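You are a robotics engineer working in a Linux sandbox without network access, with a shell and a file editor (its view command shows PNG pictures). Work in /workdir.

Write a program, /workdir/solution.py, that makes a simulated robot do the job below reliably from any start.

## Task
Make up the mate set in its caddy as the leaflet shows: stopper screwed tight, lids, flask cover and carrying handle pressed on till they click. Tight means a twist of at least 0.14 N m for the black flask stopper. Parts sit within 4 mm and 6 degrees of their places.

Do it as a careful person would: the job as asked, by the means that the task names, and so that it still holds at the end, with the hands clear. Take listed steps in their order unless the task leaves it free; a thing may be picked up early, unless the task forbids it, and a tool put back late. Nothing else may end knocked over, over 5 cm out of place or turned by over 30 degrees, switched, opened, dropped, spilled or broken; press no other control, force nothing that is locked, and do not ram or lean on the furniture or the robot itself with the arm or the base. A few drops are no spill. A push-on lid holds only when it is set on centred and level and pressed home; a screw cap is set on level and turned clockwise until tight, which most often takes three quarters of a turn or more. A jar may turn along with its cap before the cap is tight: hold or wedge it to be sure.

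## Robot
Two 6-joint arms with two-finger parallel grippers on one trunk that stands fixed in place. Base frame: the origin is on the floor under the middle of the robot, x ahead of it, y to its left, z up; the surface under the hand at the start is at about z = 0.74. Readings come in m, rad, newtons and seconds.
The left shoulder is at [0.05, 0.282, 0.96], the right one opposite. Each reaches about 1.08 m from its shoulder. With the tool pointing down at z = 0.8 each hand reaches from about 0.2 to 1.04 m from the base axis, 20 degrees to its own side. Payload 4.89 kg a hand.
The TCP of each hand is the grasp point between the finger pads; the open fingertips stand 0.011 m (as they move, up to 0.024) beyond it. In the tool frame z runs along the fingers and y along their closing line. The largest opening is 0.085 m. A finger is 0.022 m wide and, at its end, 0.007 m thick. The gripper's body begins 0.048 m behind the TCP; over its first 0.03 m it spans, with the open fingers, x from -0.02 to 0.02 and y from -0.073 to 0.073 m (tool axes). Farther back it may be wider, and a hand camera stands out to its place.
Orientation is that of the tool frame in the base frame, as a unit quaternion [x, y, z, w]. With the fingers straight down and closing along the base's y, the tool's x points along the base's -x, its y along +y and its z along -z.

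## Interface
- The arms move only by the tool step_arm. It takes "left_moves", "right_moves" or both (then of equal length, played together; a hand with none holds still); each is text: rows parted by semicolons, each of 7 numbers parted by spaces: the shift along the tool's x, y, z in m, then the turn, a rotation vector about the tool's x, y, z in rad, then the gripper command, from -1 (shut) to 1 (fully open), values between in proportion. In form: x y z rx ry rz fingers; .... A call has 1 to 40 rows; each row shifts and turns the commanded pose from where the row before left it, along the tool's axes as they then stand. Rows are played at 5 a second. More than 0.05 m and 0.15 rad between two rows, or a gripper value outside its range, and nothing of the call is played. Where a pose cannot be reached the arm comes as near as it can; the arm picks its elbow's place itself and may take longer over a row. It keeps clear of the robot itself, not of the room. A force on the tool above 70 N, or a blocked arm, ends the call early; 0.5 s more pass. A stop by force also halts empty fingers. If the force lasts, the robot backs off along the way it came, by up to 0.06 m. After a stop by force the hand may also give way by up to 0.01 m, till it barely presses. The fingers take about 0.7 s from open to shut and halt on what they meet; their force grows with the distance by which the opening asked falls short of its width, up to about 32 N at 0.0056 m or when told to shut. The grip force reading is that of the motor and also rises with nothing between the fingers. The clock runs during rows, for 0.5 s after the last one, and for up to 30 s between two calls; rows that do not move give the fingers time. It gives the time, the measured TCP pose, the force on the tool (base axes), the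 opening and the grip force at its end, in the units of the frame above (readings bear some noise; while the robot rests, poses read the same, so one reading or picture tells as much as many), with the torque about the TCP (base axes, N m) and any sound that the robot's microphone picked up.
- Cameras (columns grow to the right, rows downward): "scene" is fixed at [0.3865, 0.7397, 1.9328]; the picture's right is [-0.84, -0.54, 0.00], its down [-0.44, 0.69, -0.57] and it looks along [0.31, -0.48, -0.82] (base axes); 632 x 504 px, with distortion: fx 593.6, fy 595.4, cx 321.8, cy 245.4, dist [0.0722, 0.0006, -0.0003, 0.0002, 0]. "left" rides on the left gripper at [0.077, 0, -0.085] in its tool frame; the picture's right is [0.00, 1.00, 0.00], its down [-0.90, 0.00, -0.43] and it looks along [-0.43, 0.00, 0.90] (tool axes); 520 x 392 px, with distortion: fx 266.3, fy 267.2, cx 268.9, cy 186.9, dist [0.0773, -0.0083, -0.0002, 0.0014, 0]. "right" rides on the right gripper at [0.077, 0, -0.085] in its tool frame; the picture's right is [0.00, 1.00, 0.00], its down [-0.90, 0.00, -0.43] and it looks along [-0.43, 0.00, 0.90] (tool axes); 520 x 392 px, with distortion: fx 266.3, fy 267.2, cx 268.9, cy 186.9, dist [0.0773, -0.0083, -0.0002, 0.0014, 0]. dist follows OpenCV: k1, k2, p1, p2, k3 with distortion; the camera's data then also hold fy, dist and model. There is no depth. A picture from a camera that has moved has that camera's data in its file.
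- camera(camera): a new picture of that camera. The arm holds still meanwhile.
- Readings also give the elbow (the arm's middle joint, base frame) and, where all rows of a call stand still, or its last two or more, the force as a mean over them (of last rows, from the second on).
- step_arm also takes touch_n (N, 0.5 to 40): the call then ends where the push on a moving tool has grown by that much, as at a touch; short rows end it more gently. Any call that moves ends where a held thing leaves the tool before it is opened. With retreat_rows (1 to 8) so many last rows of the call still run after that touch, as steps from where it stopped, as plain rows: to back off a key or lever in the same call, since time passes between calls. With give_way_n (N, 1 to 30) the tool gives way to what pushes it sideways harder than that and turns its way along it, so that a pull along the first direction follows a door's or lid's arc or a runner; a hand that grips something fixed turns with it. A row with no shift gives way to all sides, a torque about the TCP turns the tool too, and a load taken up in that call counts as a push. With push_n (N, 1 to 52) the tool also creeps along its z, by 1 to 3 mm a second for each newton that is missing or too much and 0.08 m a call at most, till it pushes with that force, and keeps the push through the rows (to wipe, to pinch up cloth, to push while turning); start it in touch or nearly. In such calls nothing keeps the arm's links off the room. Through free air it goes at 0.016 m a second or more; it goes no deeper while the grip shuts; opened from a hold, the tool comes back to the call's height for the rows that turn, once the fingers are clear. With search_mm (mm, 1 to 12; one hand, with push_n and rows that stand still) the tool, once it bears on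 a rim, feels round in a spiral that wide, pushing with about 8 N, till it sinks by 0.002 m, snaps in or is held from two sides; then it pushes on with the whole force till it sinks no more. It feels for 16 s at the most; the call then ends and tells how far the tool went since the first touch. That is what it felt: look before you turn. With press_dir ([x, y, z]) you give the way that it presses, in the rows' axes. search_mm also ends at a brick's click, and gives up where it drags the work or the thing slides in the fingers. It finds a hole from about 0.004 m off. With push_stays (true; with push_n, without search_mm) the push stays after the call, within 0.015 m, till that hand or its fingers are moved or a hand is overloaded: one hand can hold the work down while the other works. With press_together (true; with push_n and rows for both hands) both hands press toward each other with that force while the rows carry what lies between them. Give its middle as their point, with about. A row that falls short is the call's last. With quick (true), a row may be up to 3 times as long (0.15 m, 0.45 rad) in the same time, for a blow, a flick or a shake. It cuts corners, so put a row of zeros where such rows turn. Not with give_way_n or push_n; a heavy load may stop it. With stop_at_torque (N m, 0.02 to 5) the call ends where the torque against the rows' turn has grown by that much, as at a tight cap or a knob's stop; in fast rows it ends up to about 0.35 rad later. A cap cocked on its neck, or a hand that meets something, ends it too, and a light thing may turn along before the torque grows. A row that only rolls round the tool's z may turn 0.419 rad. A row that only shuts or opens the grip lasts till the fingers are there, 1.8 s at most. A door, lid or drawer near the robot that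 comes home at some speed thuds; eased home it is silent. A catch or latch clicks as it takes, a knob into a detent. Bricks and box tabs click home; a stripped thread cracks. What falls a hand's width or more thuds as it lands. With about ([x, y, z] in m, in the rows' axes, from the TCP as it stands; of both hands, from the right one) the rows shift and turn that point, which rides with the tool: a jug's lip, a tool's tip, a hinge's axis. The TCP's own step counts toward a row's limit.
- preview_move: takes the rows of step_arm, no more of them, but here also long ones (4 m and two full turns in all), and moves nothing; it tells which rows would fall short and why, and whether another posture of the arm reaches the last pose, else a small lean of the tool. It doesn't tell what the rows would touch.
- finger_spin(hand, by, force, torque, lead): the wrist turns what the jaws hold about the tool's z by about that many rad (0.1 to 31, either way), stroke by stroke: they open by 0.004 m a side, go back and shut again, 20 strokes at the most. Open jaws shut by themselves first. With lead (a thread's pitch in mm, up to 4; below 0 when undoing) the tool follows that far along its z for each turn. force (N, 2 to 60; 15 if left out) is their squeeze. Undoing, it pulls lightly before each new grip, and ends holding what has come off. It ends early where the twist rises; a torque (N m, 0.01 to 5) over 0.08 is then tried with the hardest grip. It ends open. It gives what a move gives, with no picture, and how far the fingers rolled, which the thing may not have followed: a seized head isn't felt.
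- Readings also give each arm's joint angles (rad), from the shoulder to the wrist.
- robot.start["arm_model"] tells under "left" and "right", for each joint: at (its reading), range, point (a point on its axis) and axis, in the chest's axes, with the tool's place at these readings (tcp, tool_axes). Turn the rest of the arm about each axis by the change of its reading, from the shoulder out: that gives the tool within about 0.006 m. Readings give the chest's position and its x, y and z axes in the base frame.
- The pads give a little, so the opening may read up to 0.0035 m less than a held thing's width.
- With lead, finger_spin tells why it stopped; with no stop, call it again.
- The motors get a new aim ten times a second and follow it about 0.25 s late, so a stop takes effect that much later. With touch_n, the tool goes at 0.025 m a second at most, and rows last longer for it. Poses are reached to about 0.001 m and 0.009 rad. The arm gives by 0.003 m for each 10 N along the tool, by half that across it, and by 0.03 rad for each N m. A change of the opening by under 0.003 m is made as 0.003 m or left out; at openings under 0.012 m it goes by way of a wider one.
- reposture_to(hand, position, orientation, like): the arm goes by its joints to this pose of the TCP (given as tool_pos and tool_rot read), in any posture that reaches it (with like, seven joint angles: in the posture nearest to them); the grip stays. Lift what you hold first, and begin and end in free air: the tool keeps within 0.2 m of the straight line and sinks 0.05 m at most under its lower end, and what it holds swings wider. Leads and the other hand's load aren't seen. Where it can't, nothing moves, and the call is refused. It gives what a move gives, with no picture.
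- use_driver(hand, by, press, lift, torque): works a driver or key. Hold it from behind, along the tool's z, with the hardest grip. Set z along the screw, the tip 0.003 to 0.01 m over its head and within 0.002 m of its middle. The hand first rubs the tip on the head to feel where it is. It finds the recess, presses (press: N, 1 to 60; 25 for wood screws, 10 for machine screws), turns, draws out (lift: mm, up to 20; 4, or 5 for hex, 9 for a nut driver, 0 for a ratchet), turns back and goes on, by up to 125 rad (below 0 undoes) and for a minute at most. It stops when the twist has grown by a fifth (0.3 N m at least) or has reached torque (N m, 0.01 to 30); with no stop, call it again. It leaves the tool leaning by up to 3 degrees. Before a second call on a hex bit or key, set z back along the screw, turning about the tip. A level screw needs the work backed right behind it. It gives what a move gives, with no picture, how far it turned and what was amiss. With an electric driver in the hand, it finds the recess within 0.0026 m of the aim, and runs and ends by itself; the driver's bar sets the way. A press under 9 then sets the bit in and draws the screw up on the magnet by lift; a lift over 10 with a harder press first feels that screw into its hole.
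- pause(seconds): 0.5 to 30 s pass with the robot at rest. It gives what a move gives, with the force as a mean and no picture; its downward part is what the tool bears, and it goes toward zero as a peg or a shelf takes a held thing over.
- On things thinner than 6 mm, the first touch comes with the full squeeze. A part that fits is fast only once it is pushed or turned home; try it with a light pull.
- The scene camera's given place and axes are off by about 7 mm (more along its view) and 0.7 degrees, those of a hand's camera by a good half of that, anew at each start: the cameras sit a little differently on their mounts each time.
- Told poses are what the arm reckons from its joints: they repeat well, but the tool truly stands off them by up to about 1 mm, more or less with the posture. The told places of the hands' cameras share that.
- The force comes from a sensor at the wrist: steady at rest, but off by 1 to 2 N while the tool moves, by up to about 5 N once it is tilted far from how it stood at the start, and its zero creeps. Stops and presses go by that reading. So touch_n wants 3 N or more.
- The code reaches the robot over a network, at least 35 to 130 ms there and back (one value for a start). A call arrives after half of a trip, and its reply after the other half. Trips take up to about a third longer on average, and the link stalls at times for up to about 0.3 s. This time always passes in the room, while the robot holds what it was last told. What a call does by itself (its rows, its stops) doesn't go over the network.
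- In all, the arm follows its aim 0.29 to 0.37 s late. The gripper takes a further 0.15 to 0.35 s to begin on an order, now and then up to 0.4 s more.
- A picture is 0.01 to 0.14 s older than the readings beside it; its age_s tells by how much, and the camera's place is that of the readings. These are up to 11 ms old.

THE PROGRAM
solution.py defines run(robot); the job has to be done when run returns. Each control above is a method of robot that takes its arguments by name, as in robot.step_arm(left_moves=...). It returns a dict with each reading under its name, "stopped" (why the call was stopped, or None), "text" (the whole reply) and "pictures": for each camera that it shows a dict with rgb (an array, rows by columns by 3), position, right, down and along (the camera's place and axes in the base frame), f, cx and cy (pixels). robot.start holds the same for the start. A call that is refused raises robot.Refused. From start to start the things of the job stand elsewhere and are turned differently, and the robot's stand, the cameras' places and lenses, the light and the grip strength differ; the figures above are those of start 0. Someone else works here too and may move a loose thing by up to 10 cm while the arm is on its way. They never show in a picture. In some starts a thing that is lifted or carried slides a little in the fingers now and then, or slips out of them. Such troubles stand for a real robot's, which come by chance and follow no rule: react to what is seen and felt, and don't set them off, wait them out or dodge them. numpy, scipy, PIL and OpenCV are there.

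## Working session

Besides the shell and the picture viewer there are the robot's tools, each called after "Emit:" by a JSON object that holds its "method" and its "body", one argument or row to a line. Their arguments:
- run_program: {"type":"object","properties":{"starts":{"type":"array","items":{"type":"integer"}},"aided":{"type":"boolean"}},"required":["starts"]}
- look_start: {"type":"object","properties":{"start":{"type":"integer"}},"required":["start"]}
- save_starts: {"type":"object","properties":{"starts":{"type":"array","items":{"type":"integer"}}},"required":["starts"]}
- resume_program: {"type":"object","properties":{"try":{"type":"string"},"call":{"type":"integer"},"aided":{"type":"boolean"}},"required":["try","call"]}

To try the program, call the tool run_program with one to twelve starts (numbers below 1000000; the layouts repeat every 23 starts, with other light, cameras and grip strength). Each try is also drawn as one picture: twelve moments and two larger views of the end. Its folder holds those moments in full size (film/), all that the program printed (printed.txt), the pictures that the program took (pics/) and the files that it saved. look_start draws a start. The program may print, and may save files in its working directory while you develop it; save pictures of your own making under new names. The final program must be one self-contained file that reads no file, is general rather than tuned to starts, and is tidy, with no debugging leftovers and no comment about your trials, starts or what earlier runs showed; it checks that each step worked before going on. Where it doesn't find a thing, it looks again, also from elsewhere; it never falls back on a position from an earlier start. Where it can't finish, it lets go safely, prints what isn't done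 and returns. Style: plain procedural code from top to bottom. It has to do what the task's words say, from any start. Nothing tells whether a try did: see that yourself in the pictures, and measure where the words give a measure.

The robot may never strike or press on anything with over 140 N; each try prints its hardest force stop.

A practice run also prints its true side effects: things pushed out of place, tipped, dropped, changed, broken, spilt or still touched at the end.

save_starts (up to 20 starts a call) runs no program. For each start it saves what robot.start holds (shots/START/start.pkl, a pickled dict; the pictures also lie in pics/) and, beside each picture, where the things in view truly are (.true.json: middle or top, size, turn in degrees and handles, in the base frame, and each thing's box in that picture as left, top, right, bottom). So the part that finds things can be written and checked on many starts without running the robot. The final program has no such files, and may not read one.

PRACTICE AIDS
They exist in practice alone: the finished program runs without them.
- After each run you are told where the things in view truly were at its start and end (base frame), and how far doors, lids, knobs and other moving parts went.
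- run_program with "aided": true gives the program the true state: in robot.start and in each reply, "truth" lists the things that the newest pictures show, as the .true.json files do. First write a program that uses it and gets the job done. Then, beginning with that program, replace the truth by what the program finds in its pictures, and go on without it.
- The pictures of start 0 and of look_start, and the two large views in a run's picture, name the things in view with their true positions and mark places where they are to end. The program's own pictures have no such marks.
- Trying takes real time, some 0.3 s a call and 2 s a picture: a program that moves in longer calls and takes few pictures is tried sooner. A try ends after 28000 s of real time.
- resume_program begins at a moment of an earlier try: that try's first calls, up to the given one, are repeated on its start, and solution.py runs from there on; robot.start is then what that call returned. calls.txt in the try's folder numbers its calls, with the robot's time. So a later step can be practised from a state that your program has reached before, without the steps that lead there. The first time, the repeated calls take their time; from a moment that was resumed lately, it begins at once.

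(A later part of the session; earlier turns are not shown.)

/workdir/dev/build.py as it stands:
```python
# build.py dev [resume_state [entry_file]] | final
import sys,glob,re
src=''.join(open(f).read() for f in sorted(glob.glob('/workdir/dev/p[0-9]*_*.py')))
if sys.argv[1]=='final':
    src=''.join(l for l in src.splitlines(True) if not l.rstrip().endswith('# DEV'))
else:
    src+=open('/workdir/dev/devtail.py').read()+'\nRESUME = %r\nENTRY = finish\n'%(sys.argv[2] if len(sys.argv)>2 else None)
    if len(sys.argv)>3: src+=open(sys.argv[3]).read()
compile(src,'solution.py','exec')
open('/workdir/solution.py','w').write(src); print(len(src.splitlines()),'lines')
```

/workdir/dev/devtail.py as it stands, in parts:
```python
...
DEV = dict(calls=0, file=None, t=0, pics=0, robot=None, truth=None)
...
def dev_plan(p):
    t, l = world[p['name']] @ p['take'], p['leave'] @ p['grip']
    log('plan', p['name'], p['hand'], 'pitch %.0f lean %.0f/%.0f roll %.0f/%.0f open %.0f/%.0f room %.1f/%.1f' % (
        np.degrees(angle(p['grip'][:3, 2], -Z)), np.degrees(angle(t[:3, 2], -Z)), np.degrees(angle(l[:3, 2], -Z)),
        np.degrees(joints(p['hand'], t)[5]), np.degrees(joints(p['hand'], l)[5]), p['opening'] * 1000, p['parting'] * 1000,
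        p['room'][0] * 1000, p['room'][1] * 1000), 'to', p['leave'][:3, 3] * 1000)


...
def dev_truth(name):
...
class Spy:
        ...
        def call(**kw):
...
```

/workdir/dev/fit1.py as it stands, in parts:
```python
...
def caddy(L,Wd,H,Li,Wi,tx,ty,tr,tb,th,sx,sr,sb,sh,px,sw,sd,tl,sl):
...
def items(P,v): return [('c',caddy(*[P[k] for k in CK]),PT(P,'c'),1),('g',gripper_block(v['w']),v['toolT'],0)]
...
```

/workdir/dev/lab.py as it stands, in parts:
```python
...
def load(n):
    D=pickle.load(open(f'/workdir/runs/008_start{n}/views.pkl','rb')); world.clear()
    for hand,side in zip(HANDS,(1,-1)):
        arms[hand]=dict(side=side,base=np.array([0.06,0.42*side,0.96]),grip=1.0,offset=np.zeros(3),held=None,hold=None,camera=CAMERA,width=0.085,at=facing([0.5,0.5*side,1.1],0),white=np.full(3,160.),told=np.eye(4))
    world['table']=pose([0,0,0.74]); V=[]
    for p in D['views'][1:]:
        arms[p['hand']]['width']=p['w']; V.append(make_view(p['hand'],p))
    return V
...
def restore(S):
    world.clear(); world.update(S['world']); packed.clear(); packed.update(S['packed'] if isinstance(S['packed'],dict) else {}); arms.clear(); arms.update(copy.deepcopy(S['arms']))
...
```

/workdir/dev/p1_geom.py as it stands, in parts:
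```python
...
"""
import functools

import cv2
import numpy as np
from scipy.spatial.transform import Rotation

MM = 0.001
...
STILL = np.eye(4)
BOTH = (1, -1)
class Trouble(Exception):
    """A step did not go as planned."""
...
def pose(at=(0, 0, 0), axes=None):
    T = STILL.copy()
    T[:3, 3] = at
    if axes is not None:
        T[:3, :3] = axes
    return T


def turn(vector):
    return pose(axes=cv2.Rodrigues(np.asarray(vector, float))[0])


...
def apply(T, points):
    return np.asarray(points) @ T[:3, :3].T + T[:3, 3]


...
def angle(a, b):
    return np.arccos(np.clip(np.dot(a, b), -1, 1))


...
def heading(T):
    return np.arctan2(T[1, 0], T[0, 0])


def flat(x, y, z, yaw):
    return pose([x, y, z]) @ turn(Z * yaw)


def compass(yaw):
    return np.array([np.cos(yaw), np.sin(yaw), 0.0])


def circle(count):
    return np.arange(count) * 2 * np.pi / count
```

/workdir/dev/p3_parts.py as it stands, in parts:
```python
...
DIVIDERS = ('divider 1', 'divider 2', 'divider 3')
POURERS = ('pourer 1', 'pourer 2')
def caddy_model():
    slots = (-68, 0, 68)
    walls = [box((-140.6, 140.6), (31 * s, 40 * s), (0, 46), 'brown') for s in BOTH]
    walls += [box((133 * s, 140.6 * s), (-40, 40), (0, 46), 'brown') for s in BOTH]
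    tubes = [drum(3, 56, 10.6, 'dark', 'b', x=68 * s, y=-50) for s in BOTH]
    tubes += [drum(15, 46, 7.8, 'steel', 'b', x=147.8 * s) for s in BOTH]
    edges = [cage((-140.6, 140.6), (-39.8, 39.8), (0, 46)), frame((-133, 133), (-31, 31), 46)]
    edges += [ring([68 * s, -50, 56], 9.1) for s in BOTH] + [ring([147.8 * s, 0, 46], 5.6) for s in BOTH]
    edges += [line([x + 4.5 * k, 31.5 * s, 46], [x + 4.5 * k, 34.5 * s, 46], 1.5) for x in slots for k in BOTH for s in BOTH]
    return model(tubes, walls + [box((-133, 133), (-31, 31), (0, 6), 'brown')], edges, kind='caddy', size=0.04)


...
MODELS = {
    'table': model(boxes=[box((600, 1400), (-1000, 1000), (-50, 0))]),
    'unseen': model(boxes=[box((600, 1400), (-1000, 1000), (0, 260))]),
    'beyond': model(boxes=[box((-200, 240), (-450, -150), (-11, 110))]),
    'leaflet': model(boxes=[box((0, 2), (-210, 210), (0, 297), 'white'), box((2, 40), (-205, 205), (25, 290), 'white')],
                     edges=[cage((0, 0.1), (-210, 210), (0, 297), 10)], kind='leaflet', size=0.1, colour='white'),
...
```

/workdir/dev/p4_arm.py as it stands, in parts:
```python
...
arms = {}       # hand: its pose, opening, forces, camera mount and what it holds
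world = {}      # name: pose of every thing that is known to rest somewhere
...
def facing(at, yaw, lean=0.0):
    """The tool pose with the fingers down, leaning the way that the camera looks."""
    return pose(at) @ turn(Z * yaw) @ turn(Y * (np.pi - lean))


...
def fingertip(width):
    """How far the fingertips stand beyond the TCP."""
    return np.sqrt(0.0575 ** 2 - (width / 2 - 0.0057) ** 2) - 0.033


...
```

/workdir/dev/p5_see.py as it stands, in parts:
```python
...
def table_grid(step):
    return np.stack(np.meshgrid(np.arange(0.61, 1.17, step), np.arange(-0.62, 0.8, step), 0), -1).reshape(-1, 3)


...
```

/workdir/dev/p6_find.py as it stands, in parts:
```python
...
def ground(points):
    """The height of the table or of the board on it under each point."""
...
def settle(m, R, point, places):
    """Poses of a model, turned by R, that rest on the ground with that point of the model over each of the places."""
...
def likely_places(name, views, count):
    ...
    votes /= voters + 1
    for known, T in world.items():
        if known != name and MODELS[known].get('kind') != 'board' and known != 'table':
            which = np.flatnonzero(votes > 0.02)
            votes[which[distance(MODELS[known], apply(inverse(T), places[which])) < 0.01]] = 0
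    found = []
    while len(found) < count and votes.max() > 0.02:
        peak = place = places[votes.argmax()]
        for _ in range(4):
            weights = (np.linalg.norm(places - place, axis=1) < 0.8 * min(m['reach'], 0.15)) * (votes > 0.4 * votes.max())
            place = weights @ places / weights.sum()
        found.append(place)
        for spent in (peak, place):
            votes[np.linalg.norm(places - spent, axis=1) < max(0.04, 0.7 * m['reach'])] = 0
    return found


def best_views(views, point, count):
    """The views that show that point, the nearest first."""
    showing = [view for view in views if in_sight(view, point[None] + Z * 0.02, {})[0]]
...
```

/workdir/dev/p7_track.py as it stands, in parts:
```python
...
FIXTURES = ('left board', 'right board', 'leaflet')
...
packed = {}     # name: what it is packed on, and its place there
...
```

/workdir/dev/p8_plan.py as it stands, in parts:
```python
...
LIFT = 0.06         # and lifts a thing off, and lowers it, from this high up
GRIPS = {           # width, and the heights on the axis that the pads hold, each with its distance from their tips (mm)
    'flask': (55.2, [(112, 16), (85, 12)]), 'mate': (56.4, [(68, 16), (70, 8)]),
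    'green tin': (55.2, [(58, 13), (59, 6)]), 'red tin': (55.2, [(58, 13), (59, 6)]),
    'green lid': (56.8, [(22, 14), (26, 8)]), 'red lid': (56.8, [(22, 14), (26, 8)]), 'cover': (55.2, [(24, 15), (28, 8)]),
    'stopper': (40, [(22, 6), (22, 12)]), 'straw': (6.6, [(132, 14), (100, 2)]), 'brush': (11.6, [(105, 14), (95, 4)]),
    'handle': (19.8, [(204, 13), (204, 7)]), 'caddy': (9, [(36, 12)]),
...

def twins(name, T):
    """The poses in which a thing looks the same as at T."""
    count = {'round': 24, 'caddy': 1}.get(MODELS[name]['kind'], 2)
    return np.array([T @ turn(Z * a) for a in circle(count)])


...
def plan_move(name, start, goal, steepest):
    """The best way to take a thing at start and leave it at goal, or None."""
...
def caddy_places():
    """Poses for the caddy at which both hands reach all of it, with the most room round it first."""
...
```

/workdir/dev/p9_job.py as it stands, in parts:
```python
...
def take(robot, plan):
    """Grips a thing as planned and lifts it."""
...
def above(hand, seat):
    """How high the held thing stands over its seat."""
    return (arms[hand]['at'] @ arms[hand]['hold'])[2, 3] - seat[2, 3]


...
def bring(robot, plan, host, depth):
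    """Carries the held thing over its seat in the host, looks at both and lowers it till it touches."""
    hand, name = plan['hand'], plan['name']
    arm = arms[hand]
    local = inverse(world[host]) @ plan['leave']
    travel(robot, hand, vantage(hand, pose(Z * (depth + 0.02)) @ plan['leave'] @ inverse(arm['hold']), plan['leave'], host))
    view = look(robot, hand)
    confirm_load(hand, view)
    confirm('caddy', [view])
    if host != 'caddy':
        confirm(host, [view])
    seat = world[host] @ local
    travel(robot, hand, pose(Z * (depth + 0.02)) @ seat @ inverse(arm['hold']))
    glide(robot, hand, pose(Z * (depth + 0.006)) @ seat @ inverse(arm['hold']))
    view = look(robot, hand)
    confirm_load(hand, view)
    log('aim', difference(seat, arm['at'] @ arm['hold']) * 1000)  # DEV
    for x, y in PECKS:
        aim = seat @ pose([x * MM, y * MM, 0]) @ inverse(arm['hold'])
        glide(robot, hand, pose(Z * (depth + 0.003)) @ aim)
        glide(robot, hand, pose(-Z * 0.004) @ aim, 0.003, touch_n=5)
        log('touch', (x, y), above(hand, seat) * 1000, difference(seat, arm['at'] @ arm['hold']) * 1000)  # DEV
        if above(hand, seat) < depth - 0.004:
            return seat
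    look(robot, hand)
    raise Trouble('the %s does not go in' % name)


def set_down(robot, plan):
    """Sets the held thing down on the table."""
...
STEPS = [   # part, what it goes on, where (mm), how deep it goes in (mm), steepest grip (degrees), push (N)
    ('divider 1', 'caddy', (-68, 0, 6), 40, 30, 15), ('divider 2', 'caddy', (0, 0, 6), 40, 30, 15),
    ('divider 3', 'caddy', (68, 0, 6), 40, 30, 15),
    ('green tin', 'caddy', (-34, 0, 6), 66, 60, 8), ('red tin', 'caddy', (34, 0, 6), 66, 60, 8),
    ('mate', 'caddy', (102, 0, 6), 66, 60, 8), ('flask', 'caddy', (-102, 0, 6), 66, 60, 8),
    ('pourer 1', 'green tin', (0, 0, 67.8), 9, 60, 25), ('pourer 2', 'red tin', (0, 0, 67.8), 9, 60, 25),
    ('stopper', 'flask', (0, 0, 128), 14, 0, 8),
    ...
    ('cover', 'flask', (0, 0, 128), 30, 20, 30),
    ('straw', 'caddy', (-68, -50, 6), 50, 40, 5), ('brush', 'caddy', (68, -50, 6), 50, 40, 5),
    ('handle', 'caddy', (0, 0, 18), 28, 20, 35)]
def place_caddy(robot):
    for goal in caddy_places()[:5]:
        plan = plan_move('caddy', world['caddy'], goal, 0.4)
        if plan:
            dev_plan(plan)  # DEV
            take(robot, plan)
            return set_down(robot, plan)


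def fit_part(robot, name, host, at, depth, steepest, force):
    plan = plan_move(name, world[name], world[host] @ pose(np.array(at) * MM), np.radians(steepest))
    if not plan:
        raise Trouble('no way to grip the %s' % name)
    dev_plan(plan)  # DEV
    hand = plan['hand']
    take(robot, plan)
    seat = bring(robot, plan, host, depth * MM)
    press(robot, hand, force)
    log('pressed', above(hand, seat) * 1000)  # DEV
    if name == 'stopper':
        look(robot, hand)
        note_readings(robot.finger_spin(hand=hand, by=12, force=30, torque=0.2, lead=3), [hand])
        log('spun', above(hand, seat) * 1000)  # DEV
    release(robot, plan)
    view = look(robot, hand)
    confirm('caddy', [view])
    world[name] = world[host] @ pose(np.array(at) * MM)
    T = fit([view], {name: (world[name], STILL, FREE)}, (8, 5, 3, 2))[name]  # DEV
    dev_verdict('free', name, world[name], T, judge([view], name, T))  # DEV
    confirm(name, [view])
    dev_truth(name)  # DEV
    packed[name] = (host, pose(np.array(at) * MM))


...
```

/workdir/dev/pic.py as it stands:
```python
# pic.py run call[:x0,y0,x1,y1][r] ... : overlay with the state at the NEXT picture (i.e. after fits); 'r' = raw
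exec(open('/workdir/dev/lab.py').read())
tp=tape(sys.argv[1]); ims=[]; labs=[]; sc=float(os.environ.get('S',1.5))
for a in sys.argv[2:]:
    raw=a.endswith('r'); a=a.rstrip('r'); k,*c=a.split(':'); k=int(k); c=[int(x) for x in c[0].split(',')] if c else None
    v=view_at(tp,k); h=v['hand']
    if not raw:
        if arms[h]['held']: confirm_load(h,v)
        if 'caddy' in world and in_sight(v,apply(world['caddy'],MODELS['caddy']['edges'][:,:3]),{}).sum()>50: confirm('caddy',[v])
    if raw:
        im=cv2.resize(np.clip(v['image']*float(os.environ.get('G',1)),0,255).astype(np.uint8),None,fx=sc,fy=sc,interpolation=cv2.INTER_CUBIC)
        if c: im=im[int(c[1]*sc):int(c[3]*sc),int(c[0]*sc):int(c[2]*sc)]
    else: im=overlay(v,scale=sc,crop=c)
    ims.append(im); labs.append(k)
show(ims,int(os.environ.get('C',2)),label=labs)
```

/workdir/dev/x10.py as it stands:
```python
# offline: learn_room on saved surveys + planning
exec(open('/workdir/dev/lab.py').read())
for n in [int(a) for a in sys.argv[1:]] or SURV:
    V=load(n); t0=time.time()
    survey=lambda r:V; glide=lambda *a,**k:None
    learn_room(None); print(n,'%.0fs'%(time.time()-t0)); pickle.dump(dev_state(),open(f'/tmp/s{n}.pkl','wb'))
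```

```bash
cd /workdir/dev
python - <<'E'
s=open('p8_plan.py').read()
a=s.index('GRIPS = {'); b=s.index('def twins')
s=s[:a]+'''GRIPS = {   # width; height on the axis that the pads hold, its distance from their tips and from their middle (mm); cost
    'flask': [(55.2, 112, 16, 0, 0), (55.2, 85, 12, 0, 0.2), (55.2, 100, 6, 0, 0.5)],
    'mate': [(56.4, 68, 16, 0, 0), (56.4, 70, 6, 4, 0.3), (55.2, 45, 8, 0, 0.6)],
    'stopper': [(40, 22, 6, 0, 0), (40, 21, 4, 5, 0.2), (40, 22, 10, 0, 0.3), (28, 7, 5, 4, 0.6)],
    'cover': [(55.2, 24, 15, 0, 0), (55.2, 26, 6, 4, 0.3)],
    'straw': [(6.6, 132, 14, 0, 0), (6.6, 100, 2, 0, 0.5)],
    'brush': [(11.6, 105, 14, 0, 0), (11.6, 95, 4, 0, 0.5)],
    'handle': [(19.8, 204, 13, 0, 0), (19.8, 204, 7, 0, 0.3)],
    'caddy': [(9, 36, 12, 0, 0)],
    **dict.fromkeys(('green tin', 'red tin'), [(55.2, 56, 13, 0, 0), (55.2, 56, 6, 4, 0.3), (55.2, 40, 8, 0, 0.6)]),
    **dict.fromkeys(('green lid', 'red lid'), [(56.8, 22, 14, 0, 0), (56.8, 24, 6, 4, 0.3)]),
    **dict.fromkeys(DIVIDERS, [(68.6, 56, 12, 0, 0), (68.6, 57, 4, 5, 0.3), (6, 54, 14, 0, 0.7)]),
    **dict.fromkeys(POURERS, [(17.6, 19, 6.5, 0, 0), (17.6, 18, 4, 6, 0.2), (48.8, 9.5, 4, 0, 0.8)])}


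def grips_for(name, steepest):
    """Tool poses in a thing's axes, each with the width there and a cost, the cheapest first."""
    kind, grips = MODELS[name]['kind'], []
    for width, height, depth, aside, cost in GRIPS[name]:
        sites = [turn(Z * np.pi / 2) if kind == 'plate' and width < 10 else STILL]
        if kind == 'caddy':
            sites = [flat(0, 0.0355 * s, 0, yaw) for s in BOTH for yaw in (0, np.pi)]
        for site, degrees in itertools.product(sites, range(-steepest, steepest + 1, 10)):
            pitch = np.radians(degrees)
            pads = pose([-np.sign(pitch) * aside * MM, 0, depth * MM - fingertip(width * MM)])
            grips.append((site @ facing(Z * height * MM, 0, pitch) @ pads, width * MM, cost + abs(pitch) + 0.1 * (pitch > 0)))
    return sorted(grips, key=lambda grip: grip[2])


'''+s[b:]
s+='''

def free_spots(name):
    """Level places near the robot with room round them, the best first."""
    marks = np.vstack([apply(T, MODELS[known]['hull']) for known, T in world.items() if known not in (name, 'table')])
    marks = marks[marks[:, 2] > ground(marks) + 0.003]
    places = table_grid(0.015)
    sides = sorted(world[board][1, 3] for board in FIXTURES[:2])
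    places = places[(places[:, 0] > 0.67) & (places[:, 0] < 0.9) & (places[:, 1] > sides[0] - 0.06) & (places[:, 1] < sides[1] + 0.1)]
    places[:, 2] = ground(places)
    rim = np.array([compass(a) for a in circle(12)]) * (min(MODELS[name]['reach'], 0.035) + 0.008)
    places = places[(ground(places[:, None] + rim) == places[:, 2:]).all(1)]
    room = cKDTree(marks[:, :2]).query(places[:, :2])[0]
    out = np.min([np.linalg.norm(places[:, :2] - arm['base'][:2], axis=1) for arm in arms.values()], axis=0)
    merit = np.minimum(room, 0.085) - 0.04 * np.linalg.norm(places - world[name][:3, 3], axis=1) - np.maximum(out - 0.83, 0)
    spots = []
    while len(spots) < 4 and np.isfinite(merit.max()):
        spots.append(places[merit.argmax()])
        merit[np.linalg.norm(places - spots[-1], axis=1) < 0.06] = -np.inf
    return spots


def plan_regrip(name):
    """A move to a free spot, after which the thing stands upright or at least more nearly so; or None."""
    m = MODELS[name]
    lying = [turn(Z * a) @ turn(Y * np.pi / 2) for a in circle(6)]
    for attitudes_there in ([STILL], lying) if angle(world[name][:3, 2], Z) > 1.9 else ([STILL],):
        for spot, R in itertools.product(free_spots(name), attitudes_there):
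            plan = plan_move(name, world[name], settle(m, R, m['centre'], spot[None])[0], 150)
            if plan:
                return plan
'''
open('p8_plan.py','w').write(s)
s=open('p1_geom.py').read()
s=s.replace("import functools\n","import functools\nimport itertools\n").replace("from scipy.spatial.transform","from scipy.spatial import cKDTree\nfrom scipy.spatial.transform")
open('p1_geom.py','w').write(s)
s=open('p9_job.py').read()
s=s.replace(", 6), 40, 30",", 8), 38, 30").replace(", 6), 66, 60",", 8), 66, 60").replace("67.8), 9, 60","69), 7, 20").replace(", 6), 50, 40",", 8), 48, 40")
s=s.replace("goal, 0.4)","goal, 20)")
s=s.replace('''    plan = plan_move(name, world[name], world[host] @ pose(np.array(at) * MM), np.radians(steepest))
    if not plan:
        raise Trouble('no way to grip the %s' % name)
''','''    for _ in range(4):
        plan = plan_move(name, world[name], world[host] @ pose(np.array(at) * MM), steepest)
        if plan:
            break
        plan = plan_regrip(name)
        if not plan:
            raise Trouble('no way to grip the %s' % name)
        dev_plan(plan)  # DEV
        take(robot, plan)
        set_down(robot, plan)
''')
s=s.replace("if above(hand, seat) < depth - 0.004:","if above(hand, seat) < depth - 0.003:")
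s=s.replace("    raise Trouble('the %s does not go in' % name)","    return seat")
open('p9_job.py','w').write(s)
s=open('p3_parts.py').read()
s=s.replace("(-31, 31), (0, 6), 'brown')","(-31, 31), (0, 8), 'brown')")
open('p3_parts.py','w').write(s)
E
cat > x11.py <<'E'
exec(open('/workdir/dev/lab.py').read())
V=os.environ.get('V')
for n in [int(a) for a in sys.argv[1:]]:
    restore(pickle.load(open(f'/tmp/s{n}.pkl','rb')))
    t00=time.time(); P=caddy_places(); L=[]
    p=plan_move('caddy',world['caddy'],P[0],20)
    if V: dev_plan(p)
    world['caddy']=P[0]
    for name,host,at,depth,steep,force in STEPS:
        goal=world[host]@pose(np.array(at)*MM); s=''
        for k in range(4 if name in world else 0):
            p=plan_move(name,world[name],goal,steep); final=bool(p); p=p or plan_regrip(name)
            if not p: s+=' NOPLAN'; break
            if V: dev_plan(p)
            s+=' %s%.0f/w%.0f/r%.0f'%('' if final else 'RE',np.degrees(angle(p['grip'][:3,2],-Z)),p['width']*1000,min(p['room'])*1000)
            if final: break
            world[name]=p['leave']
        if not s.startswith(' 0/') or min(p['room'])<0.003 or 'w6/' in s: L.append(name+(s or ' missing'))
        world[name]=goal; packed[name]=(host,pose(np.array(at)*MM))
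    print(n,n%23,'%.0fs'%(time.time()-t00),len(P),P[0][:2,3]*1000,'y%.0f'%np.degrees(heading(P[0])),'; '.join(L))
E
export OMP_NUM_THREADS=1 OPENBLAS_NUM_THREADS=1; (python x10.py 23 24 25 30 33 > /tmp/a; python x11.py 23 24 25 27 30 33 >/tmp/a2) & (python x10.py 34 35 43 44 45 >/tmp/b; python x11.py 29 34 35 43 44 45 > /tmp/b2); wait; cat /tmp/a2 /tmp/b2; grep -h "leaflet\|MISS" /tmp/a /tmp/b
```

```text
23 0 2s 324 [700.  50.] y99 green tin 40/w55/r8; pourer 1 RE60/w18/r2 0/w18/r5; pourer 2 10/w18/r5; stopper 0/w40/r2; red lid 10/w57/r3
24 1 1s 232 [690. -40.] y90 red tin 30/w55/r1; flask 30/w55/r5; pourer 2 20/w18/r4; stopper 0/w40/r2
25 2 2s 207 [690.  70.] y90 green tin NOPLAN; flask 60/w55/r1; stopper 0/w40/r2
27 4 3s 11 [690. 120.] y90 green tin 10/w55/r3; pourer 2 NOPLAN; stopper 0/w40/r2
30 7 2s 40 [690. 120.] y90 divider 3 10/w69/r4; green tin 50/w55/r2; red tin 50/w55/r2; stopper 0/w40/r2; green lid 10/w57/r3; straw 10/w7/r12; brush 10/w12/r12
33 10 20s 66 [770. -40.] y-99 red tin RE70/w55/r3 0/w55/r5; flask missing; pourer 1 RE50/w18/r2 0/w18/r5; stopper RE100/w28/r6 NOPLAN
29 6 10s 362 [690. -30.] y90 green tin 50/w55/r2; red tin 20/w55/r2; stopper RE130/w28/r5 NOPLAN
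34 11 4s 270 [690.  50.] y90 green tin NOPLAN; flask 30/w55/r8; pourer 2 NOPLAN; stopper 0/w40/r2
35 12 2s 137 [690.  80.] y90 green tin 10/w55/r3; red tin 10/w55/r3; stopper 0/w40/r2; cover NOPLAN; straw 10/w7/r12; brush 10/w12/r12
  leaflet [1188.1   17.9  859.4] y3 T30 n0 e0 w50 c50
  leaflet [1184.2   11.9  859.4] y6 T30 n115 e69 w66 c56
  leaflet [1184.8  153.5  859.6] y10 T30 n67 e19 w11 c68
  leaflet [1193.3  166.4  859.4] y-5 T30 n0 e0 w50 c50
  leaflet [1179.3  -31.   859.5] y2 T30 n0 e0 w50 c50
flask MISSING
  leaflet [1172.3  146.5  859.4] y3 T30 n71 e50 w18 c67
  leaflet [1176.   160.4  859.4] y-1 T30 n67 e23 w11 c69
right board MISSING
  leaflet [1145.4  118.5  859.4] y-6 T30 n89 e34 w15 c74
handle MISSING
flask MISSING
pourer 1 MISSING
pourer 2 MISSING
  leaflet [1166.7  159.7  859.5] y-8 T30 n67 e25 w18 c68
  leaflet [1175.3  199.9  859.4] y2 T30 n0 e0 w50 c50Traceback (most recent call last):
  File "/workdir/dev/x11.py", line 12, in <module>
    p=plan_move(name,world[name],goal,steep); final=bool(p); p=p or plan_regrip(name)
                                                                    ~~~~~~~~~~~^^^^^^
  File "/workdir/dev/p8_plan.py", line 124, in plan_regrip
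    for spot, R in itertools.product(free_spots(name), attitudes_there):
                                     ~~~~~~~~~~^^^^^^
  File "/workdir/dev/p8_plan.py", line 104, in free_spots
    sides = sorted(world[board][1, 3] for board in FIXTURES[:2])
  File "/workdir/dev/p8_plan.py", line 104, in <genexpr>
    sides = sorted(world[board][1, 3] for board in FIXTURES[:2])
                   ~~~~~^^^^^^^
KeyError: 'right board'
```

```bash
cd /workdir/dev; python build.py dev
```

```text
1537 lines
```

Emit:
{"method": "run_program", "body": {
  "starts": [13,16,18],
  "aided": true
}}

```text
start 13: the program ran to its end; ended at 761 s after 393 calls; force stops 0; side effects: none; picture: runs/011_start13/film.png
truly, at the start (base frame, m): mate caddy middle [0.818, 0.163, 0.768], turned -10.0 degrees; caddy divider middle [0.83, 0.38, 0.784], turned 0.0 degrees; caddy divider middle [0.875, 0.38, 0.784], turned 0.0 degrees; caddy divider middle [0.92, 0.38, 0.784], turned 0.0 degrees; slim blue flask middle [0.83, 0.499, 0.822], turned 78.0 degrees; small wooden mate middle [0.744, 0.343, 0.791], turned 45.0 degrees; steel mate straw middle [0.93, 0.475, 0.826], turned -90.0 degrees; straw brush middle [0.93, 0.535, 0.813], turned -90.0 degrees; green yerba tin middle [0.91, -0.054, 0.789], turned -133.0 degrees; white pourer middle [0.777, -0.08, 0.764], turned 129.0 degrees; red sugar tin middle [0.952, -0.174, 0.789], turned -139.0 degrees; white pourer middle [0.864, -0.21, 0.764], turned -6.0 degrees; black flask stopper middle [0.73, 0.455, 0.767], turned 180.0 degrees; steel flask cover middle [0.979, 0.415, 0.767], turned -63.0 degrees; green tin lid middle [0.656, -0.098, 0.767], turned 167.0 degrees; red tin lid middle [0.661, -0.212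, 0.767], turned 90.0 degrees
truly, at the end (base frame, m): mate caddy middle [0.702, 0.123, 0.768], turned 90.0 degrees; caddy divider middle [0.692, 0.055, 0.781], turned -90.0 degrees; caddy divider middle [0.69, 0.123, 0.781], turned -90.0 degrees; caddy divider middle [0.691, 0.191, 0.781], turned -90.0 degrees; slim blue flask middle [0.69, 0.022, 0.819], turned -110.0 degrees; small wooden mate middle [0.691, 0.224, 0.788], turned -42.0 degrees; steel mate straw middle [0.742, 0.055, 0.821], turned -77.0 degrees; straw brush middle [0.74, 0.191, 0.808], turned -107.0 degrees; green yerba tin middle [0.693, 0.091, 0.786], turned 82.0 degrees; red sugar tin middle [0.691, 0.158, 0.786], turned -14.0 degrees; steel flask cover middle [0.69, 0.022, 0.894], turned 112.0 degrees; green tin lid middle [0.693, 0.091, 0.831], turned -135.0 degrees; red tin lid middle [0.691, 0.158, 0.831], turned 152.0 degrees; carrying handle middle [0.691, 0.123, 0.864], turned 90.0 degrees
t 761 cpu 33 packed 16

start 16: the program ran to its end; ended at 718 s after 375 calls; force stops 0; side effects: none; picture: runs/011_start16/film.png
truly, at the start (base frame, m): mate caddy middle [0.822, -0.066, 0.768], turned -4.0 degrees; caddy divider middle [0.83, 0.18, 0.784], turned 0.0 degrees; caddy divider middle [0.875, 0.18, 0.784], turned 0.0 degrees; caddy divider middle [0.92, 0.18, 0.784], turned 0.0 degrees; slim blue flask middle [0.854, 0.27, 0.822], turned 21.0 degrees; small wooden mate middle [0.735, 0.137, 0.791], turned -104.0 degrees; steel mate straw middle [0.93, 0.275, 0.826], turned -90.0 degrees; straw brush middle [0.93, 0.335, 0.813], turned -90.0 degrees; green yerba tin middle [0.892, -0.348, 0.789], turned 87.0 degrees; white pourer middle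 [0.852, -0.252, 0.764], turned -161.0 degrees; red sugar tin middle [1.01, -0.27, 0.784], turned -169.0 degrees; white pourer middle [0.825, -0.39, 0.764], turned -90.0 degrees; black flask stopper middle [0.761, 0.321, 0.765], turned -15.0 degrees; steel flask cover middle [0.671, 0.347, 0.769], turned -45.0 degrees; green tin lid middle [0.729, -0.314, 0.769], turned -78.0 degrees; red tin lid middle [0.74, -0.39, 0.769], turned 180.0 degrees
truly, at the end (base frame, m): mate caddy middle [0.7, -0.059, 0.768], turned 90.0 degrees; caddy divider middle [0.69, -0.128, 0.781], turned -90.0 degrees; caddy divider middle [0.69, -0.06, 0.781], turned -90.0 degrees; caddy divider middle [0.69, 0.009, 0.781], turned -90.0 degrees; slim blue flask middle [0.69, -0.16, 0.819], turned -162.0 degrees; small wooden mate middle [0.69, 0.043, 0.788], turned -40.0 degrees; steel mate straw middle [0.74, -0.128, 0.821], turned -62.0 degrees; straw brush middle [0.739, 0.008, 0.808], turned -92.0 degrees; green yerba tin middle [0.691, -0.091, 0.786], turned 171.0 degrees; red sugar tin middle [0.69, -0.023, 0.786], turned 116.0 degrees; steel flask cover middle [0.69, -0.16, 0.895], turned -74.0 degrees; green tin lid middle [0.691, -0.091, 0.831], turned -15.0 degrees; red tin lid middle [0.69, -0.023, 0.831], turned -76.0 degrees; carrying handle middle [0.689, -0.059, 0.864], turned 90.0 degrees
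t 718 cpu 30 packed 16

start 18: the program ran to its end; ended at 452 s after 246 calls; force stops 0; side effects: mate yerba lid on the floor; picture: runs/011_start18/film.png
truly, at the start (base frame, m): mate caddy middle [0.822, 0.06, 0.768], turned 161.0 degrees; caddy divider middle [0.821, 0.287, 0.784], turned -3.0 degrees; caddy divider middle [0.866, 0.284, 0.784], turned -3.0 degrees; caddy divider middle [0.911, 0.282, 0.784], turned -3.0 degrees; slim blue flask middle [0.793, 0.373, 0.822], turned 82.0 degrees; small wooden mate middle [0.736, 0.289, 0.791], turned -93.0 degrees; steel mate straw middle [0.926, 0.376, 0.826], turned -93.0 degrees; straw brush middle [0.93, 0.436, 0.813], turned -93.0 degrees; green yerba tin middle [0.853, -0.162, 0.789], turned 156.0 degrees; white pourer middle [1.005, -0.122, 0.753], turned 12.0 degrees; red sugar tin middle [1.018, -0.274, 0.783], turned -64.0 degrees; white pourer middle [0.82, -0.313, 0.764], turned 52.0 degrees; black flask stopper middle [0.877, 0.365, 0.765], turned -65.0 degrees; steel flask cover middle [0.756, 0.472, 0.771], turned 70.0 degrees; green tin lid middle [0.663, -0.181, 0.768], turned 92.0 degrees; red tin lid middle [0.675, -0.311, 0.769], turned 96.0 degrees
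truly, at the end (base frame, m): mate caddy middle [0.696, -0.003, 0.768], turned 91.0 degrees; caddy divider middle [0.686, -0.071, 0.781], turned -89.0 degrees; caddy divider middle [0.686, -0.003, 0.781], turned -89.0 degrees; caddy divider middle [0.684, 0.065, 0.781], turned -89.0 degrees; slim blue flask middle [0.779, -0.224, 0.779], turned 162.0 degrees; small wooden mate middle [0.687, 0.1, 0.814], turned 168.0 degrees; steel mate straw middle [0.926, 0.376, 0.826], turned -93.0 degrees; straw brush middle [0.93, 0.436, 0.814], turned -93.0 degrees; green yerba tin middle [0.688, -0.035, 0.786], turned -123.0 degrees; white pourer middle [0.684, -0.017, 0.837], turned 88.0 degrees; red sugar tin middle [1.099, -0.197, 0.769], turned -47.0 degrees; white pourer middle [0.845, -0.324, 0.764], turned 51.0 degrees; black flask stopper middle [0.877, 0.365, 0.765], turned -65.0 degrees; steel flask cover middle [0.756, 0.472, 0.771], turned 70.0 degrees; green tin lid middle [0.911, 0.747, 0.029], turned 99.0 degrees; red tin lid middle [0.675, -0.311, 0.769], turned 96.0 degrees
 File "solution.py", line 1530, in run
    real_run(Spy(robot))
    ~~~~~~~~^^^^^^^^^^^^
  File "solution.py", line 1415, in run
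    finish(robot)
    ~~~~~~^^^^^^^
  File "solution.py", line 1402, in finish
    fit_part(robot, *step)
    ~~~~~~~~^^^^^^^^^^^^^^
  File "solution.py", line 1379, in fit_part
    take(robot, plan)
    ~~~~^^^^^^^^^^^^^
  File "solution.py", line 1251, in take
    raise Trouble('the %s is not where it was' % name)
<run_path>.Trouble: the pourer 2 is not where it was

t 452 cpu 25 packed 8
```

```bash
cd /workdir; sed -n '/==== pourer 2/,$p' runs/011_start13/log.txt | grep -v "^#.*pic\|touch_n': 6\|grip off\|near caddy\|^aim" | cut -c1-420 | grep -v "^  File\|^    "
```

```text
==== pourer 2 call 216 t 419
plan pourer 2 right pitch 0 lean 0/0 roll -5/3 open 42/42 room 5.4/5.4 to [691.8 156.  817.7]
  near pourer 2 [0.9 0.2 0.1] [ 0. -0. -0.] n75 e89 w87 c89
  near pourer 2 [0.  0.1 0.3] [-0. -0. -0.] n143 e85 w81 c79
width 17.3 17.6
  near pourer 2 [ 1.2  0.  -1.4] [ 0.   1.7 -0. ] n54 e74 w71 c63
  near pourer 2 [ 0.  -0.  -0.2] [ 0.   0.3 -0. ] n54 e70 w66 c68
  near red tin [ 0.2 -0.6  0.1] [ 0.  0. -0.] n147 e70 w65 c62
  near pourer 2 [0.1 0.  0. ] [-0.   0.2  0. ] n54 e72 w69 c66
#232 t441 step r {'touch_n': 5} F [-0.5 -0.2  0. ] M [ 2. -4. -1.] w17.3 stop 4: touch
touch (0, 0) 7.0 [ 0.7 -0.4  7.  -1.7 -3.  -0.2]
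#234 t443 step r {'touch_n': 5} F [-0.3 -0.3  0.2] M [ 1. -2.  0.] w17.3 stop 4: touch
touch (0, 1) 7.3 [ 0.   2.1  7.3  1.6 -5.9 -0.1]
#236 t445 step r {'touch_n': 5} F [ 0.1 -0.1  0. ] M [ 0.  5. -1.] w17.3 stop 4: touch
touch (0, -1) 8.3 [-0.4 -1.8  8.3  2.3  4.2 -0.1]
#238 t447 step r {'touch_n': 5} F [0.2 0.  0.1] M [ 3.  6. -2.] w17.3 stop 3: touch
touch (1.3, 0) 7.5 [ 1.6  0.2  7.5 -3.5  5.8 -0.2]
#240 t450 step r {'touch_n': 5} F [0.4 0.  0.1] M [2. 5. 0.] w17.3 stop 5: touch
touch (-1.3, 0) 2.3 [-1.5  0.2  2.3  1.6 -5.9 -0.1]
#241 t452 step r {'push_n': 25} F [-2.1 -2.4 23.8] M [-7.  6. -1.] w17.3 
pressed 0.7
  free pourer 2 [-0.8 -0.2  2.4] [-0.3  1.  -0.1] n75 e91 w89 c88
  near pourer 2 [0.6 0.5 0.1] [-0.  0.  0.] n75 e86 w82 c88
  TRUTH white pourer [35.  -0.5 90. ] T 0 ftz [0.817, 0.843] est-true [ 0.8 -0.2  0.3]
==== stopper call 244 t 456
plan stopper left pitch 0 lean 0/0 roll -1/7 open 64/64 room 3.5/2.0 to [693.8  19.  876.3]
  near stopper [ 0.8  0.4 -0. ] [-0. -0.  0.] n55 e71 w63 c89
  near stopper [0.1 0.  0.1] [ 0. -0.  0.] n110 e73 w65 c83
width 39.6 40.0
  near stopper [-0.2  0.  -0. ] [ 0.  -0.4 -0. ] n44 e61 w58 c64
  near stopper [-0.1 -0.   0.1] [ 0.  -0.4 -0. ] n44 e67 w62 c73
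  near flask [ 0.3 -0.   0. ] [ 0.   0.  -0.1] n150 e72 w68 c64
  near stopper [ 0.5  0.  -0.4] [ 0.   0.2 -0. ] n44 e55 w53 c72
#261 t485 step l {'touch_n': 5} F [-0.2  0.   0.6] M [ 1. -1.  0.] w39.6 stop 7: touch
touch (0, 0) 5.0 [ 0.4  0.3  5.  -1.3 -1.8  0.7]
#262 t488 step l {'push_n': 8} F [-1.7  0.9  8. ] M [3. 2. 0.] w39.6 
pressed 4.9
#264 t532 fing l {'by': 12, 'force': 30, 'torque': 0.2, 'lead': 3} F [0.1 0.  0.9] M [-2.  0.  0.] w58.0 fingers rolled: 12.008 | strokes: 5
spun 4.9
  free stopper [ 0.  -2.2 -0.3] [-13.    0.3  -0.4] n47 e59 w47 c85
  near stopper [1.1 0.6 0. ] [-0. -0.  0.] n55 e51 w45 c85
  TRUTH black flask stopper [-101.     1.5  156. ] T 0 ftz [0.882, 0.911] est-true [ 3.5 -0.6 -5.8]
==== red lid call 267 t 535
plan red lid right pitch 0 lean 19/0 roll 9/-27 open 81/81 room 7.6/3.5 to [690.5 154.9 812.4]
  near red lid [0.3 0.4 0.5] [ 0.2 -0.4  0.3] n78 e65 w53 c93
  near red lid [0.1 0.1 0.7] [-0.   0.3  0. ] n155 e64 w48 c92
width 58.0 56.8
  near red lid [-0.6 -0.1 -0.5] [ 0.  -1.3  0. ] n77 e74 w72 c91
  near red lid [ 0.2  0.1 -0.1] [-0.   0.2 -0. ] n77 e78 w75 c93
  near red tin [0.2 0.2 0. ] [-0.  0. -0.] n88 e69 w62 c48
  near red lid [ 0.1  0.1 -0.1] [-0.   0.1  0. ] n77 e79 w76 c94
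#284 t567 step r {'touch_n': 5} F [0.2 0.8 0.5] M [-7.  2.  0.] w58.0 stop 13: touch
touch (0, 0) 1.7 [ 0.4  0.3  1.7  4.9 -4.4  3.5]
#285 t569 step r {'push_n': 30} F [-1.2  0.4 16.4] M [-1.  9. -3.] w57.5 heard: snap
pressed -16.1
  free red lid [-0.4  0.   0.5] [-0.3 -0.   0.8] n77 e79 w71 c95
  near red lid [-0.2  0.3  0.1] [ 0.  0. -0.] n77 e80 w75 c95
  TRUTH red tin lid [35.  -0.5 91. ] T 0 ftz [0.812, 0.849] est-true [ 0.4 -0.5 -0.1]
==== green lid call 288 t 573
plan green lid right pitch 0 lean 20/0 roll 21/-31 open 81/81 room 8.1/3.5 to [692.2  89.8 813.2]
  near green lid [1.3 0.7 0.4] [ 0.5 -1.2  1.2] n77 e62 w52 c94
  near green lid [-0.3  0.   0.4] [ 0.1 -0.5  0.3] n155 e59 w41 c95
width 56.8 56.8
  near green lid [-0.6 -0.1 -0.5] [-0. -1.  0.] n73 e70 w66 c88
  near green lid [ 0.3 -0.1 -0.2] [0.  0.5 0. ] n73 e73 w67 c88
  near green tin [-0.3  0.8  0. ] [ 0.  0. -0.] n98 e53 w43 c59
  near green lid [-0.1  0.  -0.3] [-0.   1.3  0. ] n72 e70 w69 c90
#304 t600 step r {'touch_n': 5} F [ 1.1 -0.2  1.5] M [ 2. 15.  0.] w56.8 stop 13: touch
touch (0, 0) 1.7 [ 0.7  0.1  1.7  2.1 -2.1  0.6]
#305 t602 step r {'push_n': 30} F [-1.2 -1.2 23.6] M [ 3.  6. -1.] w55.9 heard: snap
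pressed -8.8
  free green lid [ 1.1  0.9 -0. ] [0.4 0.1 0.7] n77 e77 w72 c92
  near green lid [1.  0.8 0. ] [ 0.  0. -0.] n77 e77 w72 c92
  TRUTH green tin lid [-32.   -1.5  91. ] T 0 ftz [0.812, 0.849] est-true [ 0.7  0.4 -0.3]
==== cover call 308 t 606
plan cover left pitch 20 lean 9/20 roll 165/6 open 79/79 room 7.8/3.4 to [693.2  20.8 876.3]
  near cover [ 1.2  1.  -0.1] [ 0. -0. -0.] n40 e71 w66 c51
  near cover [-0.4 -0.3  0.2] [-0.4  1.   0.7] n98 e68 w65 c50
width 56.8 55.2
  near cover [-0.7 -0.2 -0.2] [-0.  -2.9 -0. ] n50 e68 w53 c47
  near cover [-0.  -0.   0.1] [-0.  -0.2 -0. ] n49 e72 w65 c57
  far flask [-2.2  1.1  0. ] [ 0. -0. -0.] n64 e63 w50 c50
  near cover [ 0.2 -0.  -0.1] [-0.   0.5 -0. ] n50 e67 w58 c56
#325 t644 step l {'touch_n': 5} F [-0.1 -1.   1.2] M [ 8.  5. -5.] w56.8 stop 13: touch
touch (0, 0) -1.0 [-0.8 -0.7 -1.  -1.4  3.6  5. ]
#326 t646 step l {'push_n': 30} F [ 0.2 -1.6 19.4] M [  7.  16. -12.] w56.4 heard: snap
pressed -12.7
  free cover [-2.7  0.4 -1.3] [1.8 9.2 0.3] n46 e74 w64 c79
  near cover [ 0.4 -0.4  0. ] [-0. -0. -0.] n40 e78 w70 c78
  TRUTH steel flask cover [-101.     0.5  154. ] T 0 ftz [0.874, 0.914] est-true [ 0.6 -0.7  2.2]
==== straw call 329 t 650
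plan straw left pitch 0 lean 0/0 roll 5/49 open 31/31 room 12.2/12.2 to [741.   54.6 748.1]
  near straw [1.2 0.3 0. ] [ 0.  0. -0.] n70 e67 w64 c50
  near straw [0.  0.1 0.1] [ 0.  0. -0.] n140 e67 w66 c49
width 6.9 6.6
  near straw [ 1.   0.  -0.2] [-0.   0.7  0. ] n52 e51 w36 c50
  near straw [ 0.  -0.1 -0.1] [ 0.  0. -0.] n52 e58 w54 c54
  near straw [ 0.2  0.1 -0. ] [-0.   0.1  0. ] n39 e67 w60 c52
#345 t677 step l {'touch_n': 5} F [-1.2 -0.4  2.5] M [5. 1. 2.] w6.9 
touch (0, 0) -3.9 [ 0.  -0.  -3.9  0.  -0.   0. ]
#346 t680 step l {'push_n': 5} F [-1.  -0.7  5.7] M [-1.  7.  1.] w6.9 
pressed -2.1
  free straw [ 3.7  2.9 -0.4] [ 2.7 -2.6  0.1] n63 e76 w68 c61
  near straw [ 0.1 -0.4 -0. ] [ 0.  0. -0.] n53 e71 w71 c62
  TRUTH steel mate straw [-68.  -51.5  81. ] T 0 ftz [0.746, 0.896] est-true [-1.2 -0.2  4.6]
==== brush call 349 t 683
plan brush left pitch 0 lean 0/0 roll 1/8 open 36/36 room 12.1/11.2 to [739.6 191.3 748. ]
  near brush [ 0.3 -0.2  0. ] [-0. -0.  0.] n44 e84 w79 c67
  near brush [ 0.1 -0.   0. ] [-0. -0.  0.] n92 e86 w86 c79
width 11.5 11.6
  near brush [ 0.4  0.  -0.3] [-0.  -1.5 -0. ] n46 e76 w65 c63
  near brush [ 0.2  0.  -0.5] [-0.  -0.2 -0. ] n46 e62 w57 c58
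  near brush [ 0.4 -0.  -0.5] [-0.   0.1 -0. ] n46 e67 w64 c54
#365 t709 step l {'touch_n': 5} F [-0.3  0.   1.2] M [ 0. -3.  2.] w11.5 stop 19: touch
touch (0, 0) -0.7 [ 0.2 -0.1 -0.8  3.3  2.1  0.9]
#366 t711 step l {'push_n': 5} F [-0.6 -0.4  4.3] M [7. 5. 0.] w11.5 
pressed -0.7
  free brush [-3.4 -0.4 -2.9] [0.1 7.5 0. ] n34 e78 w41 c65
  near brush [ 1.5 -0.4 -0. ] [-0.  0.  0.] n32 e83 w50 c66
  TRUTH straw brush [ 68.  -49.5  68. ] T 0 ftz [0.746, 0.871] est-true [1.9 0.4 1.3]
==== handle call 369 t 715
plan handle right pitch 0 lean 0/0 roll -1/-59 open 44/44 room 12.1/12.2 to [690.3 122.7 758.1]
  near handle [-0.3 -0.2  0. ] [0. 0. 0.] n163 e71 w36 c76
  near handle [0.8 0.1 0.2] [ 0. -0. -0.] n267 e69 w32 c77
width 19.6 19.8
  near handle [-0.9 -0.   0. ] [-0.  -0.5 -0. ] n71 e59 w36 c74
  near handle [ 2.4 -0.  -1.2] [-0.   0.9 -0. ] n71 e57 w33 c78
  far handle [ 0.7  0.  -0.6] [ 0.  -0.7 -0. ] n72 e60 w44 c78
#386 t745 step r {'touch_n': 5} F [ 0.2  0.  -2. ] M [ 1.  3. -3.] w19.6 stop 9: touch
touch (0, 0) 25.4 [-0.4 -1.5 27.  -0.5  0.1  1.1]
#388 t749 step r {'touch_n': 5} F [ 0.3  0.3 -1. ] M [-4.  4. -1.] w19.6 
touch (0, 1) 9.0 [-0.3  0.   9.5  0.   0.  -0. ]
#389 t751 step r {'push_n': 35} F [-2.6 -4.4 25.4] M [ 2.  8. -1.] w19.6 heard: snap
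pressed -8.8
  free handle [-7.3 -3.9  3.1] [-1.9  3.6 -0. ] n156 e43 w22 c64
  near handle [-0.9 -0.2  0. ] [-0.   0.   0.2] n154 e38 w24 c63
  TRUTH green tin lid [-32.   -1.5  91. ] T 0 ftz [0.812, 0.849] est-true [-0.  33.4 50.4]
END t 761 cpu 33
```

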